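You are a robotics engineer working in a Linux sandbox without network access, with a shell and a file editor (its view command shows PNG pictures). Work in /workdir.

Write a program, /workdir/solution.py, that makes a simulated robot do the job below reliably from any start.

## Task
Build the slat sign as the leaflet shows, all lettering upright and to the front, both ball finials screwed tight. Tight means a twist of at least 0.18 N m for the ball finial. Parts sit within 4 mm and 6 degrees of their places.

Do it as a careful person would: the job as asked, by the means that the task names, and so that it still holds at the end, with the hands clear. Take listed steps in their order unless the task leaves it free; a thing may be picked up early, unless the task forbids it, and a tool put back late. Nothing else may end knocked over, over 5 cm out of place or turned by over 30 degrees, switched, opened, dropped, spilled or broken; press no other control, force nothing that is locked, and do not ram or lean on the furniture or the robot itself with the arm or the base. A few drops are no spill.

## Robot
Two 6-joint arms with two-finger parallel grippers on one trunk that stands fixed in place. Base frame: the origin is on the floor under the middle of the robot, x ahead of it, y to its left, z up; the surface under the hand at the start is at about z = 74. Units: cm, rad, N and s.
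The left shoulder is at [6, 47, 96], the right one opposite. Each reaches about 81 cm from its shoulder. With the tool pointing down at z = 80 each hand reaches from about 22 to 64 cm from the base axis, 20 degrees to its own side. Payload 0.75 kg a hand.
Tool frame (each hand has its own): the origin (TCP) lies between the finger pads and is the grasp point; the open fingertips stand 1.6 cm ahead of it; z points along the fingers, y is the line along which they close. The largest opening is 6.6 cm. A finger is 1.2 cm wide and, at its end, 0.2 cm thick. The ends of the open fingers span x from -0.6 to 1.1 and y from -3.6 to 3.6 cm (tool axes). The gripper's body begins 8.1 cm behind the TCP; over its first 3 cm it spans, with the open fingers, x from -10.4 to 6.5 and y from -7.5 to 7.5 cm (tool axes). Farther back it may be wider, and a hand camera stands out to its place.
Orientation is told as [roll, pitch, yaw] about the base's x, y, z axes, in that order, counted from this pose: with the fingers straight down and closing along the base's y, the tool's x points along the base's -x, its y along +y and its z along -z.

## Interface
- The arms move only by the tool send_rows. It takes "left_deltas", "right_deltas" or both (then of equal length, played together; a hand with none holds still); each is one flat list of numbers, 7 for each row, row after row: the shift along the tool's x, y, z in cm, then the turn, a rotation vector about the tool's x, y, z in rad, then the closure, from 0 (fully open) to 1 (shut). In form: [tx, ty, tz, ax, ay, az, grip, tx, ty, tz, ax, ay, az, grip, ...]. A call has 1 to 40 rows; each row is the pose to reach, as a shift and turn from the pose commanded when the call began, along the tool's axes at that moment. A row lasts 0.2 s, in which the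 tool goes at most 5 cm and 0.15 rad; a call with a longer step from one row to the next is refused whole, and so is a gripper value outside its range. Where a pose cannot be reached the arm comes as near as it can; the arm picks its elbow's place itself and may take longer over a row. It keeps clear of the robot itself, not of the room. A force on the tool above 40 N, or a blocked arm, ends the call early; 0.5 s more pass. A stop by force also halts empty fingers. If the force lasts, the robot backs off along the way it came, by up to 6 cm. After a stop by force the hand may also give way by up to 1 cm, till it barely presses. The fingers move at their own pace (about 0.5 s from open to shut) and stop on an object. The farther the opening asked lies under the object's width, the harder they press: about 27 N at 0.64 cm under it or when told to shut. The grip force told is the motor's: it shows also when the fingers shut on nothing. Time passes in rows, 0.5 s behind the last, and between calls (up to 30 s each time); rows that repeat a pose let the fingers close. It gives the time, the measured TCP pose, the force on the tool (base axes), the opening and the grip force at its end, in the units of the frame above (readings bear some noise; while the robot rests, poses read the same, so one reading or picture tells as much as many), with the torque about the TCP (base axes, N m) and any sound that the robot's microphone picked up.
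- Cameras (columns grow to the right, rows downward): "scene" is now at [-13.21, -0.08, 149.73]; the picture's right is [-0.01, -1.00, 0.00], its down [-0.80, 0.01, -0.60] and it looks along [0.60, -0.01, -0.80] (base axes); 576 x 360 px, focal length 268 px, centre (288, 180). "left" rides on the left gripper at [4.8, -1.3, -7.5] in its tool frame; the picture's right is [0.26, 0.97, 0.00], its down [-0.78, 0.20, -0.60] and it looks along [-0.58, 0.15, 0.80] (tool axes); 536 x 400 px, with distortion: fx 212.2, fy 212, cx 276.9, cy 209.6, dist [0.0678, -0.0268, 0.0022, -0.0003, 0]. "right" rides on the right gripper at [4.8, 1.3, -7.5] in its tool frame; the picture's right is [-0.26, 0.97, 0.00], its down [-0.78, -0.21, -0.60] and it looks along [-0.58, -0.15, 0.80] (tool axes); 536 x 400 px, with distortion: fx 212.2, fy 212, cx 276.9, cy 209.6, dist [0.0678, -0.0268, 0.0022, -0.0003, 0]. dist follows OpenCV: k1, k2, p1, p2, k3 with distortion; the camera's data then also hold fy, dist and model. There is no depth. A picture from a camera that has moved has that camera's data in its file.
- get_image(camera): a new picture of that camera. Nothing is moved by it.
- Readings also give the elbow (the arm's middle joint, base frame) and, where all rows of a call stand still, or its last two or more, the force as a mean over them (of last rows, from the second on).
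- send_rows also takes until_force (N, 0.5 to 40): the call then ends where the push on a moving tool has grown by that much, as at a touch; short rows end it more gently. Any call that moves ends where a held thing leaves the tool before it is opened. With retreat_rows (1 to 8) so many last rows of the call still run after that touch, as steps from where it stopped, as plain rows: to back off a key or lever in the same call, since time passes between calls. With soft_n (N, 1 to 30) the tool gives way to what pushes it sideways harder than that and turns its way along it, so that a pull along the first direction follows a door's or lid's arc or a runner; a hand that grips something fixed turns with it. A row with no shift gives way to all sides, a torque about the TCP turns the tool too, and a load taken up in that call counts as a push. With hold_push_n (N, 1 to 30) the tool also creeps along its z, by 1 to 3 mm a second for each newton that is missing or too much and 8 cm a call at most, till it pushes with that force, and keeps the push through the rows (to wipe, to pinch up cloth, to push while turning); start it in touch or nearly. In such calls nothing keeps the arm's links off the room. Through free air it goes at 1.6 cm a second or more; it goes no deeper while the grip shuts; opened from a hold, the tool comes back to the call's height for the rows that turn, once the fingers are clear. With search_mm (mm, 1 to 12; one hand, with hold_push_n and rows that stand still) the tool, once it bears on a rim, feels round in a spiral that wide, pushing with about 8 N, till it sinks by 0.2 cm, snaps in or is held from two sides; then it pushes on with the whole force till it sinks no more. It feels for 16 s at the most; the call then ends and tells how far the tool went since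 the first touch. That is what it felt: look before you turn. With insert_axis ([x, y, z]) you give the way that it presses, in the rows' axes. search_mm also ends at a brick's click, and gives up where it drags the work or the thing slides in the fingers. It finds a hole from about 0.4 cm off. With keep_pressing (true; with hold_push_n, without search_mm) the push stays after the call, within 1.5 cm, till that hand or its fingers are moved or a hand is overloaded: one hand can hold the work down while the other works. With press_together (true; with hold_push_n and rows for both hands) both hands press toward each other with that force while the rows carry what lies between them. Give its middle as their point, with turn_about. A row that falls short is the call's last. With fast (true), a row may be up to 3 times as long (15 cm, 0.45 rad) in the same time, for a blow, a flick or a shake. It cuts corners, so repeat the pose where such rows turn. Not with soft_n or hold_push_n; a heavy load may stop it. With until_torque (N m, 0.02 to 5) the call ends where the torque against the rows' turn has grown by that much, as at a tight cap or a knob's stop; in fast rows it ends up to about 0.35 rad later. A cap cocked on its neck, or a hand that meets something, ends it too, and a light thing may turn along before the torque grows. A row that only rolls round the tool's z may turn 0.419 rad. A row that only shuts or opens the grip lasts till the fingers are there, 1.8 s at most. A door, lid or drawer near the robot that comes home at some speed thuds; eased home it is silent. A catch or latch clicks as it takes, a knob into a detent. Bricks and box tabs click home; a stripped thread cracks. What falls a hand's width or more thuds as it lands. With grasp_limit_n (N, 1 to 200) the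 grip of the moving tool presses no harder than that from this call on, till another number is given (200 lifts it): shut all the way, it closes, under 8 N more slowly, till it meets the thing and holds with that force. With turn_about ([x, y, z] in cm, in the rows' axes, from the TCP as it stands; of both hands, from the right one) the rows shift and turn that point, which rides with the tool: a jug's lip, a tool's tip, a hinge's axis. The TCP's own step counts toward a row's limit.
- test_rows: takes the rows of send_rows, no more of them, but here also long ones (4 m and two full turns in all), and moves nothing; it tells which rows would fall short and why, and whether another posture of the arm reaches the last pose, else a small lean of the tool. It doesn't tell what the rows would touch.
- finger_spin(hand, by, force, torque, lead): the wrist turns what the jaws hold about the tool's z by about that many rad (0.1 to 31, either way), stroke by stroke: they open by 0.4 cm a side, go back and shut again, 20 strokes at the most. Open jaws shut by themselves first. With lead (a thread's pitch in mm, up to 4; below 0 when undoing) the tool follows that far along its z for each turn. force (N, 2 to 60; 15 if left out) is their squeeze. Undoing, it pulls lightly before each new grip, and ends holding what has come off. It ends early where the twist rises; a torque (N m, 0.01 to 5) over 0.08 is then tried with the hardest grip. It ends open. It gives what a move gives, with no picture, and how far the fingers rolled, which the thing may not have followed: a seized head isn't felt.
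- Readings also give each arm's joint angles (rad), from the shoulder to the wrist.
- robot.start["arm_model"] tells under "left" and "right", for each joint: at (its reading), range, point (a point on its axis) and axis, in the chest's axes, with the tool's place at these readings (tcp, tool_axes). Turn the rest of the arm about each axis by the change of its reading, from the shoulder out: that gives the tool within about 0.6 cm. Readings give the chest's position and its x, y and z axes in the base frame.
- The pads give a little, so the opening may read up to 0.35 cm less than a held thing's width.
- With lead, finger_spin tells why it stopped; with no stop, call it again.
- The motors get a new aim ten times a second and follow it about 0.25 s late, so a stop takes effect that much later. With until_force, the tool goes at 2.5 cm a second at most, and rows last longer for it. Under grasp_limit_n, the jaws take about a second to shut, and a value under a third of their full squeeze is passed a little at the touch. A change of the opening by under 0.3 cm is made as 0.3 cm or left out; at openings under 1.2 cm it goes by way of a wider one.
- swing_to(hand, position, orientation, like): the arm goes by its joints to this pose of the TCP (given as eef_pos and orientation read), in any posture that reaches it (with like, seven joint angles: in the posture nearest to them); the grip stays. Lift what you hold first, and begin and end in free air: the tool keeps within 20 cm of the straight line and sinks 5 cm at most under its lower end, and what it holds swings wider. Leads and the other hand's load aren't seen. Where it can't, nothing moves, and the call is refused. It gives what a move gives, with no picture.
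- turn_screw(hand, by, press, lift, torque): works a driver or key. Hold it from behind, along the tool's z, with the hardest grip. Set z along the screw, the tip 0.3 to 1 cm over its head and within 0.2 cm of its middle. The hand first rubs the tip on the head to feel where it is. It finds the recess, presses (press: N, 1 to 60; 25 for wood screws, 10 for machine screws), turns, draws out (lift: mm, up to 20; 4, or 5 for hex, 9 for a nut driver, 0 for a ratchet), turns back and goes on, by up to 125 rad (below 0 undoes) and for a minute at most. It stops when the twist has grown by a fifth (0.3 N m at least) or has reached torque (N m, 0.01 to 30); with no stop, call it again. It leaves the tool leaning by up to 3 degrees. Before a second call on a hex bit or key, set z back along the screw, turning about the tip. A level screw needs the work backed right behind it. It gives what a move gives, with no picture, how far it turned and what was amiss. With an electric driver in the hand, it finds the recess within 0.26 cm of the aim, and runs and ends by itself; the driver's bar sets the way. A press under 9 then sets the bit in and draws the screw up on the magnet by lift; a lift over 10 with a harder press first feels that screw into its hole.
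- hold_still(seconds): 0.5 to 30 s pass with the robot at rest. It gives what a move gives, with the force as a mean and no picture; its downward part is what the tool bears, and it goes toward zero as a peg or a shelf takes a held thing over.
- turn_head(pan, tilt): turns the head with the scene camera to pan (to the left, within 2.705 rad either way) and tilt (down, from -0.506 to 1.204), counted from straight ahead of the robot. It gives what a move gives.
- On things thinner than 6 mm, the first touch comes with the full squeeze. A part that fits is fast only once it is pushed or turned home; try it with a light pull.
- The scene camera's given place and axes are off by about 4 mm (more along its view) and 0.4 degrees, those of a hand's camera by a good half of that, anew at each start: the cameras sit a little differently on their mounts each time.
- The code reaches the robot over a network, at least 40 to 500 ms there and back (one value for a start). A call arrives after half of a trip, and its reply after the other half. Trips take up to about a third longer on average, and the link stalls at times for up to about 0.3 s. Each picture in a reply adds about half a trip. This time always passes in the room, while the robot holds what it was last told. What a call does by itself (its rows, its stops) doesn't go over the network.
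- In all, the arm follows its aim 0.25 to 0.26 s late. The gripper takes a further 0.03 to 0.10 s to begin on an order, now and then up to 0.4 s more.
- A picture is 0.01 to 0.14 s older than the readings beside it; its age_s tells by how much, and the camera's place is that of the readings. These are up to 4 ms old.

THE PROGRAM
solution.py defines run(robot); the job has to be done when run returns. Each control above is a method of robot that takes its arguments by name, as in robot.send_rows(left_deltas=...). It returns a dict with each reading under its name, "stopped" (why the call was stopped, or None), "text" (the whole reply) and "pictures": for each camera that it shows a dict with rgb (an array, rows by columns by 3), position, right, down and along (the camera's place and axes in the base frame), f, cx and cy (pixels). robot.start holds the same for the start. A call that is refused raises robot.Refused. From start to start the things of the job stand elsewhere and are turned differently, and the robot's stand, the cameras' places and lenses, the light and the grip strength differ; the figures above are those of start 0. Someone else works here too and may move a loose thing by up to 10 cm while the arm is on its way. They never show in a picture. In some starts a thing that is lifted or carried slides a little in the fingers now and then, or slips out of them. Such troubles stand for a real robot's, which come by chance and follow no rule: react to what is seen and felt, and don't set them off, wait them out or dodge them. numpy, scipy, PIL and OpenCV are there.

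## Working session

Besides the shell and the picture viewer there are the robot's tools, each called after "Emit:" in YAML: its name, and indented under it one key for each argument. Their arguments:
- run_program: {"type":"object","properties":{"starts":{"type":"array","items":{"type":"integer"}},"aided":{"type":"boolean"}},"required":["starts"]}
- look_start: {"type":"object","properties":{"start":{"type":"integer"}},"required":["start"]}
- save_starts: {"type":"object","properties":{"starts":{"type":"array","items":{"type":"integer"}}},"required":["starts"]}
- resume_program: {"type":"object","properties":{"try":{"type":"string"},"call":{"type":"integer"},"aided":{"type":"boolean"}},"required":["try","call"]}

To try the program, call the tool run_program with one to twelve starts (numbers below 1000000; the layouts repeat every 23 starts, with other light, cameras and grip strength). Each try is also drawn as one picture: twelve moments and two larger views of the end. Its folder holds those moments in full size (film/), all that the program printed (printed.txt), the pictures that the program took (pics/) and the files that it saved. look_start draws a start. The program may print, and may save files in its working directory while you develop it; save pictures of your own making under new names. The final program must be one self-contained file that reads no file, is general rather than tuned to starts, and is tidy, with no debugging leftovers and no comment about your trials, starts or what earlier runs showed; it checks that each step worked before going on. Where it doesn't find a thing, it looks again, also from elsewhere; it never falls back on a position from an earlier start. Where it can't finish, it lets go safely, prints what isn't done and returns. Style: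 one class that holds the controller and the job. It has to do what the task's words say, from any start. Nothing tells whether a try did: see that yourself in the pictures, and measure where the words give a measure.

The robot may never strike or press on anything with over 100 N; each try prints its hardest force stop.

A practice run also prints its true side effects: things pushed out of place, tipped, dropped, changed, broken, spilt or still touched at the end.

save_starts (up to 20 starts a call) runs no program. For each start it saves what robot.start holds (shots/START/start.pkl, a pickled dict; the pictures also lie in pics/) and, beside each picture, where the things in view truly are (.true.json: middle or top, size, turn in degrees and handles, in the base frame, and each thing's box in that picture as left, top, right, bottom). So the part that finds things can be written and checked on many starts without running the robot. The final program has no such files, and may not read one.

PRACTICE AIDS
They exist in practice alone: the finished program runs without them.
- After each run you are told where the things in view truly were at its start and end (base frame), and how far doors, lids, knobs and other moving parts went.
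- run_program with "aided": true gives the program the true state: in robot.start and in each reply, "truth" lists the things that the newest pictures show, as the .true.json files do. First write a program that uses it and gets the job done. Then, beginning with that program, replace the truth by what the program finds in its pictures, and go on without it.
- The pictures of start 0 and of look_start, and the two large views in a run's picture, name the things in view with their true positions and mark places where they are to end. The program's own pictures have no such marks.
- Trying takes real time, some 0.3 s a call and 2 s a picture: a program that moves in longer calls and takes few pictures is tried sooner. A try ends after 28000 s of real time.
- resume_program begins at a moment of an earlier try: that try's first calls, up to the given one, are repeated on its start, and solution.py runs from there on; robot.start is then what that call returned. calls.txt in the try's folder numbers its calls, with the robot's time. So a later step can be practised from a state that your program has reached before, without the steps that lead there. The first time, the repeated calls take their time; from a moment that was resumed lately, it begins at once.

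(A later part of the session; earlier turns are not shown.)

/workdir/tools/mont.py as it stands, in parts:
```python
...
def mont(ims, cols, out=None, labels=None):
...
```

```bash
cd /workdir && cat tools/kin.py tools/base.py tools/dev.py tools/mont.py tools/showlog.py && cat tmp/e5.py
```

```text
import numpy as np
from scipy.spatial.transform import Rotation as Rot
def rv2R(v):
    a=np.linalg.norm(v)
    if a<1e-12: return np.eye(3)
    k=v/a; K=np.array([[0,-k[2],k[1]],[k[2],0,-k[0]],[-k[1],k[0],0]])
    return np.eye(3)+np.sin(a)*K+(1-np.cos(a))*K@K
class Arm:
    def __init__(s,start,h):
        m=start['arm_model'][h]; keep=[0,1,3,4,5,6]; s.keep=keep
        c=np.array(start['chest position'])
        s.at=np.array(m['at'])[keep]; s.rng=np.array(m['range'])[keep]
        s.pt=np.array(m['point'])[keep]+c; s.ax=np.array(m['axis'])[keep]; s.ax/=np.linalg.norm(s.ax,axis=1)[:,None]
        s.tcp=np.array(m['tcp'])+c; s.R=Rot.from_matrix(np.array(m['tool_axes']).T).as_matrix()
    def chain(s,q):
        R=np.eye(3); t=np.zeros(3); P=[];A=[]
        for i in range(6):
            P.append(R@s.pt[i]+t); A.append(R@s.ax[i])
            Ri=rv2R(s.ax[i]*(q[i]-s.at[i]))
            t=t+R@(s.pt[i]-Ri@s.pt[i]); R=R@Ri
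        return R@s.tcp+t,R@s.R,np.array(P),np.array(A)
    def fk(s,q): return s.chain(q)[:2]
    def ik(s,p,R,q0=None,n=60):
        q=np.array(s.at if q0 is None else q0,float)
        for k in range(n):
            pp,RR,P,A=s.chain(q)
            e=np.r_[p-pp,20*Rot.from_matrix(R@RR.T).as_rotvec()]
            if np.linalg.norm(e)<1e-3: break
            J=np.r_[np.cross(A,pp-P).T,20*A.T]
            dq=np.linalg.solve(J.T@J+1.0*np.eye(6),J.T@e)
            dq*=min(1,0.4/np.abs(dq).max())
            q=np.clip(q+dq,s.rng[:,0],s.rng[:,1])
        return q,np.linalg.norm(e)
import numpy as np, cv2, pickle
from scipy.spatial.transform import Rotation as Rot
R0=np.diag([-1.,1.,-1.])
def ori2R(o): return Rot.from_euler('xyz',o).as_matrix()@R0
def R2ori(R): return Rot.from_matrix(R@R0.T).as_euler('xyz')
def rpy(r,p,y): return ori2R(np.radians([r,p,y]))
class Bot:
    def __init__(s,robot):
        s.r=robot; s.last=robot.start
        s.cmd={h:(np.array(s.last[h+'_eef_pos'],float),ori2R(s.last[h+'_orientation'])) for h in('left','right')}
        s.grip={'left':0.,'right':0.}
        s.log=[]
    def meas(s,h): return np.array(s.last[h+'_eef_pos'],float),ori2R(s.last[h+'_orientation'])
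    def move(s,h,p,R=None,grip=None,step=3.,astep=.12,hold=0,**kw):
        p0,Ra=s.cmd[h]; p=np.array(p,float)
        if R is None: R=Ra
        if grip is not None: s.grip[h]=grip
        rv=Rot.from_matrix(Ra.T@R).as_rotvec(); d=Ra.T@(p-p0)
        n=int(max(1,np.ceil(np.linalg.norm(d)/step),np.ceil(np.linalg.norm(rv)/astep)))
        n=min(n,40-hold)
        rows=[]
        for k in list(range(1,n+1))+[n]*hold: rows+=list(d*k/n)+list(rv*k/n)+[s.grip[h]]
        s.last=s.r.send_rows(**{h+'_deltas':[float(x) for x in rows]},**kw)
        s.cmd[h]=(p,R)
        m=s.meas(h)
        print(h,'cmd',p.round(2),'meas',m[0].round(2),'rot err',np.degrees(Rot.from_matrix(m[1]@R.T).as_rotvec()).round(2),s.last['stopped'],list(s.last['pictures']))
        return s.last
    def snap(s,c,tag=''):
        r=s.r.get_image(camera=c)
        s.log.append(dict(tag=tag,cam=c,pic=r['pictures'][c],last={k:v for k,v in s.last.items() if k!='pictures'},reply={k:v for k,v in r.items() if k!='pictures'}))
        return r
    def save(s): pickle.dump(s.log,open('log.pkl','wb'))
CAMP={'left':np.array([4.8,-1.3,-7.5]),'right':np.array([4.8,1.3,-7.5])}
def lookpose(h,T,R,d,off=20):
    a=np.radians(off); v=np.array([-np.sin(a),-0.12*np.sign(CAMP[h][1]),np.cos(a)])
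    return np.array(T,float)-R@(CAMP[h]+d*v/np.linalg.norm(v))
def leanR(az,lean,spin=0):
    return rv2R(np.array([0,0,np.radians(az)]))@rpy(0,-lean,0)@rv2R(np.array([0,0,np.radians(-spin)]))
def radial(h,p): return np.degrees(np.arctan2(p[1]-(47 if h=='left' else -47),p[0]-6))
class Bot2(Bot):
    def __init__(s,robot):
        super().__init__(robot); s.arm={h:Arm(robot.start,h) for h in('left','right')}
    def q(s,h): return np.array(s.last[h+'_joint angles'])[s.arm[h].keep]
    def ok(s,h,p,R):
        q,e=s.arm[h].ik(np.array(p,float),R,s.q(h)); return e<0.02 and q[2]>0.35
    def look(s,h,T,d,lean=0,spin=0,off=20,tag='',az=None):
        for l in range(lean,95,5):
            R=leanR(radial(h,T) if az is None else az,l,spin); p=lookpose(h,T,R,d,off)
            if s.ok(h,p,R): break
        else:
            print('cannot',tag); return
        print(tag,'lean',l)
        s.move(h,p,R,hold=2); s.snap(h,tag)
import sys,pickle,json,glob; sys.path.insert(0,'/workdir/tools')
from mont import mont
for f in ['geo','vision']: exec(open(f'/workdir/src/{f}.py').read())
np.set_printoptions(precision=2,suppress=True,linewidth=200)
R0=np.diag([-1.,1.,-1.])
def readT(r,h): return pose(r[h+'_eef_pos'],Rotation.from_euler('xyz',r[h+'_orientation']).as_matrix()@R0)
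def camT(p): return pose(p['position'],Rotation.from_matrix(np.array([p['right'],p['down'],p['along']]).T).as_matrix())
def draw(view,nodes,blockers,s=2,crop=None,flip=False,col=(255,255,0)):
    im=cv2.resize(view.rgb[:,:,::-1].astype(np.uint8),None,fx=s,fy=s,interpolation=cv2.INTER_CUBIC)
    allp=[]
    for n in nodes:
        _,px,_,w,_=view.outline(n,blockers); allp+=list(px)
        for p in px: cv2.circle(im,tuple((((p+.5)*s-.5)*16).astype(int)),8,col,-1,cv2.LINE_AA,4)
    if crop is not None:
        x0,y0,x1,y1=[int(c*s) for c in crop]; im=im[max(y0,0):y1,max(x0,0):x1]
    return im[::-1,::-1].copy() if flip else im
def rectify(view,T,xr,yr,res=40):
    xs=np.arange(xr[0],xr[1],1/res); ys=np.arange(yr[1],yr[0],-1/res)
    G=np.stack(np.meshgrid(xs,ys)+(np.zeros((len(ys),len(xs))),),-1)
    px,ok=view.project(apply(T,G))
    return cv2.remap(view.rgb[:,:,::-1].astype(np.uint8),px.astype(np.float32),None,cv2.INTER_CUBIC)
import sys, cv2, numpy as np
def mont(ims, cols, out=None, labels=None):
    h=max(i.shape[0] for i in ims); w=max(i.shape[1] for i in ims)
    rows=(len(ims)+cols-1)//cols
    M=np.zeros((rows*h,cols*w,3),np.uint8)
    for k,i in enumerate(ims):
        if i.ndim==2: i=cv2.cvtColor(i,cv2.COLOR_GRAY2BGR)
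        r,c=divmod(k,cols); M[r*h:r*h+i.shape[0],c*w:c*w+i.shape[1]]=i
        if labels: cv2.putText(M,str(labels[k]),(c*w+3,r*h+14),0,0.45,(0,255,255),1)
    if out: cv2.imwrite(out,M)
    return M
if __name__=='__main__':
    out=sys.argv[1]; cols=int(sys.argv[2]); s=float(sys.argv[3])
    fs=sys.argv[4:]
    ims=[cv2.resize(cv2.imread(f),None,fx=s,fy=s,interpolation=cv2.INTER_CUBIC if s>1 else cv2.INTER_AREA) for f in fs]
    mont(ims,cols,out,[f.split('/')[-1] for f in fs])
import sys,pickle; sys.path.insert(0,'/workdir/tools')
from mont import *
L=pickle.load(open(sys.argv[1]+'/log.pkl','rb')); idx=eval(sys.argv[2]); s=float(sys.argv[3]); cols=int(sys.argv[4]); out=sys.argv[5] if len(sys.argv)>5 else '/workdir/tmp/a.png'
ims=[]
for i in idx:
    im=L[i]['pic']['rgb'][:,:,::-1]
    if L[i]['cam']!='scene': im=im[::-1,::-1]
    ims.append(cv2.resize(im.copy(),None,fx=s,fy=s,interpolation=cv2.INTER_CUBIC))
mont(ims,cols,out,[f"{i} {L[i]['tag']}" for i in idx])
def run(robot):
    b=Bot2(robot)
    for h,s in(('left',1),('right',-1)):
        b.last=robot.swing_to(hand=h,position=[20,52*s,105],orientation=[0,0,0]); b.cmd[h]=(np.array([20,52.*s,105]),rpy(0,0,0))
    robot.turn_head(pan=0,tilt=0.85)
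    r=b.snap('scene')
    y=[t for t in r['truth'] if t['name']=='red star']
    y=y[0]['centre'][1]+20 if y else -12
    p=np.array([56,y-2,102.]); R=leanR(10,50)
    b.last=robot.swing_to(hand='right',position=list(p),orientation=list(R2ori(R)))
    b.snap('right')
    b.save()
```

```bash
cd /workdir && cat > tmp/s1.py <<'E'
import sys,pickle,glob; sys.path.insert(0,'/workdir/tools')
from mont import *
ds=sorted(glob.glob('runs/00[89]_start*'),key=lambda d:int(d.split('start')[1]))
L=[pickle.load(open(d+'/log.pkl','rb')) for d in ds]
mont([l[0]['pic']['rgb'][:,:,::-1].copy() for l in L[:12]],3,'tmp/a.png',[d.split('_')[1] for d in ds[:12]])
mont([l[0]['pic']['rgb'][:,:,::-1].copy() for l in L[12:]],3,'tmp/b.png',[d.split('_')[1] for d in ds[12:]])
mont([l[1]['pic']['rgb'][::-1,::-1,::-1].copy() for l in L[:12]],3,'tmp/c.png',[d.split('_')[1] for d in ds[:12]])
mont([l[1]['pic']['rgb'][::-1,::-1,::-1].copy() for l in L[12:]],3,'tmp/d.png',[d.split('_')[1] for d in ds[12:]])
print(L[0][0]['reply']['truth'])
E
python tmp/s1.py
```

```text
[{'name': 'sign foot', 'centre': [61.6, -6.3, 75.8], 'size': [23.0, 8.6, 3.6], 'yaw': 67.0, 'tilt': 0, 'foot_top_z': [74.0, 77.6]}, {'name': 'grooved post', 'centre': [65.9, 20.2, 86.5], 'size': [2.4, 2.4, 23.6], 'yaw': -71.0, 'tilt': 0, 'foot_top_z': [74.7, 98.3]}, {'name': 'grooved post', 'centre': [68.4, 12.6, 86.5], 'size': [2.4, 2.4, 23.6], 'yaw': 109.0, 'tilt': 0, 'foot_top_z': [74.7, 98.3]}, {'name': 'spacer strip', 'centre': [43.0, -34.2, 75.6], 'size': [16.8, 0.8, 0.8], 'yaw': -104.0, 'tilt': 0, 'foot_top_z': [75.2, 76.0]}, {'name': 'green slat', 'centre': [47.8, 17.4, 75.9], 'size': [16.8, 0.8, 2.9], 'yaw': -80.0, 'tilt': 0, 'foot_top_z': [74.5, 77.4]}, {'name': 'spacer strip', 'centre': [46.8, -35.1, 75.6], 'size': [16.8, 0.8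, 0.8], 'yaw': -104.0, 'tilt': 0, 'foot_top_z': [75.2, 76.0]}, {'name': 'blue slat', 'centre': [36.0, 15.4, 75.9], 'size': [16.8, 0.8, 2.9], 'yaw': -80.0, 'tilt': 0, 'foot_top_z': [74.5, 77.4]}, {'name': 'spacer strip', 'centre': [50.6, -36.1, 75.6], 'size': [16.8, 0.8, 0.8], 'yaw': -104.0, 'tilt': 0, 'foot_top_z': [75.2, 76.0]}, {'name': 'white slat', 'centre': [51.8, 18.1, 75.9], 'size': [16.8, 0.8, 2.9], 'yaw': -80.0, 'tilt': 0, 'foot_top_z': [74.5, 77.4]}, {'name': 'spacer strip', 'centre': [54.4, -37.0, 75.6], 'size': [16.8, 0.8, 0.8], 'yaw': -104.0, 'tilt': 0, 'foot_top_z': [75.2, 76.0]}, {'name': 'yellow slat', 'centre': [39.9, 16.1, 75.9], 'size': [16.8, 0.8, 2.9], 'yaw': -80.0, 'tilt': 0, 'foot_top_z': [74.5, 77.4]}, {'name': 'spacer strip', 'centre': [58.2, -38.0, 75.6], 'size': [16.8, 0.8, 0.8], 'yaw': -104.0, 'tilt': 0, 'foot_top_z': [75.2, 76.0]}, {'name': 'red slat', 'centre': [43.9, 16.7, 75.9], 'size': [16.8, 0.8, 2.9], 'yaw': -80.0, 'tilt': 0, 'foot_top_z': [74.5, 77.4]}, {'name': 'cross rail', 'centre': [24.6, -18.7, 74.7], 'size': [21.2, 2.4, 1.4], 'yaw': 102.0, 'tilt': 0, 'foot_top_z': [74.0, 75.4]}, {'name': 'red star', 'centre': [65.3, -31.0, 77.3], 'size': [4.2, 0.8, 5.2], 'yaw': -90.0, 'tilt': 0, 'foot_top_z': [74.7, 79.9]}, {'name': 'white star', 'centre': [65.4, -38.0, 77.3], 'size': [4.2, 0.8, 5.2], 'yaw': -90.0, 'tilt': 0, 'foot_top_z': [74.7, 79.9]}]
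```

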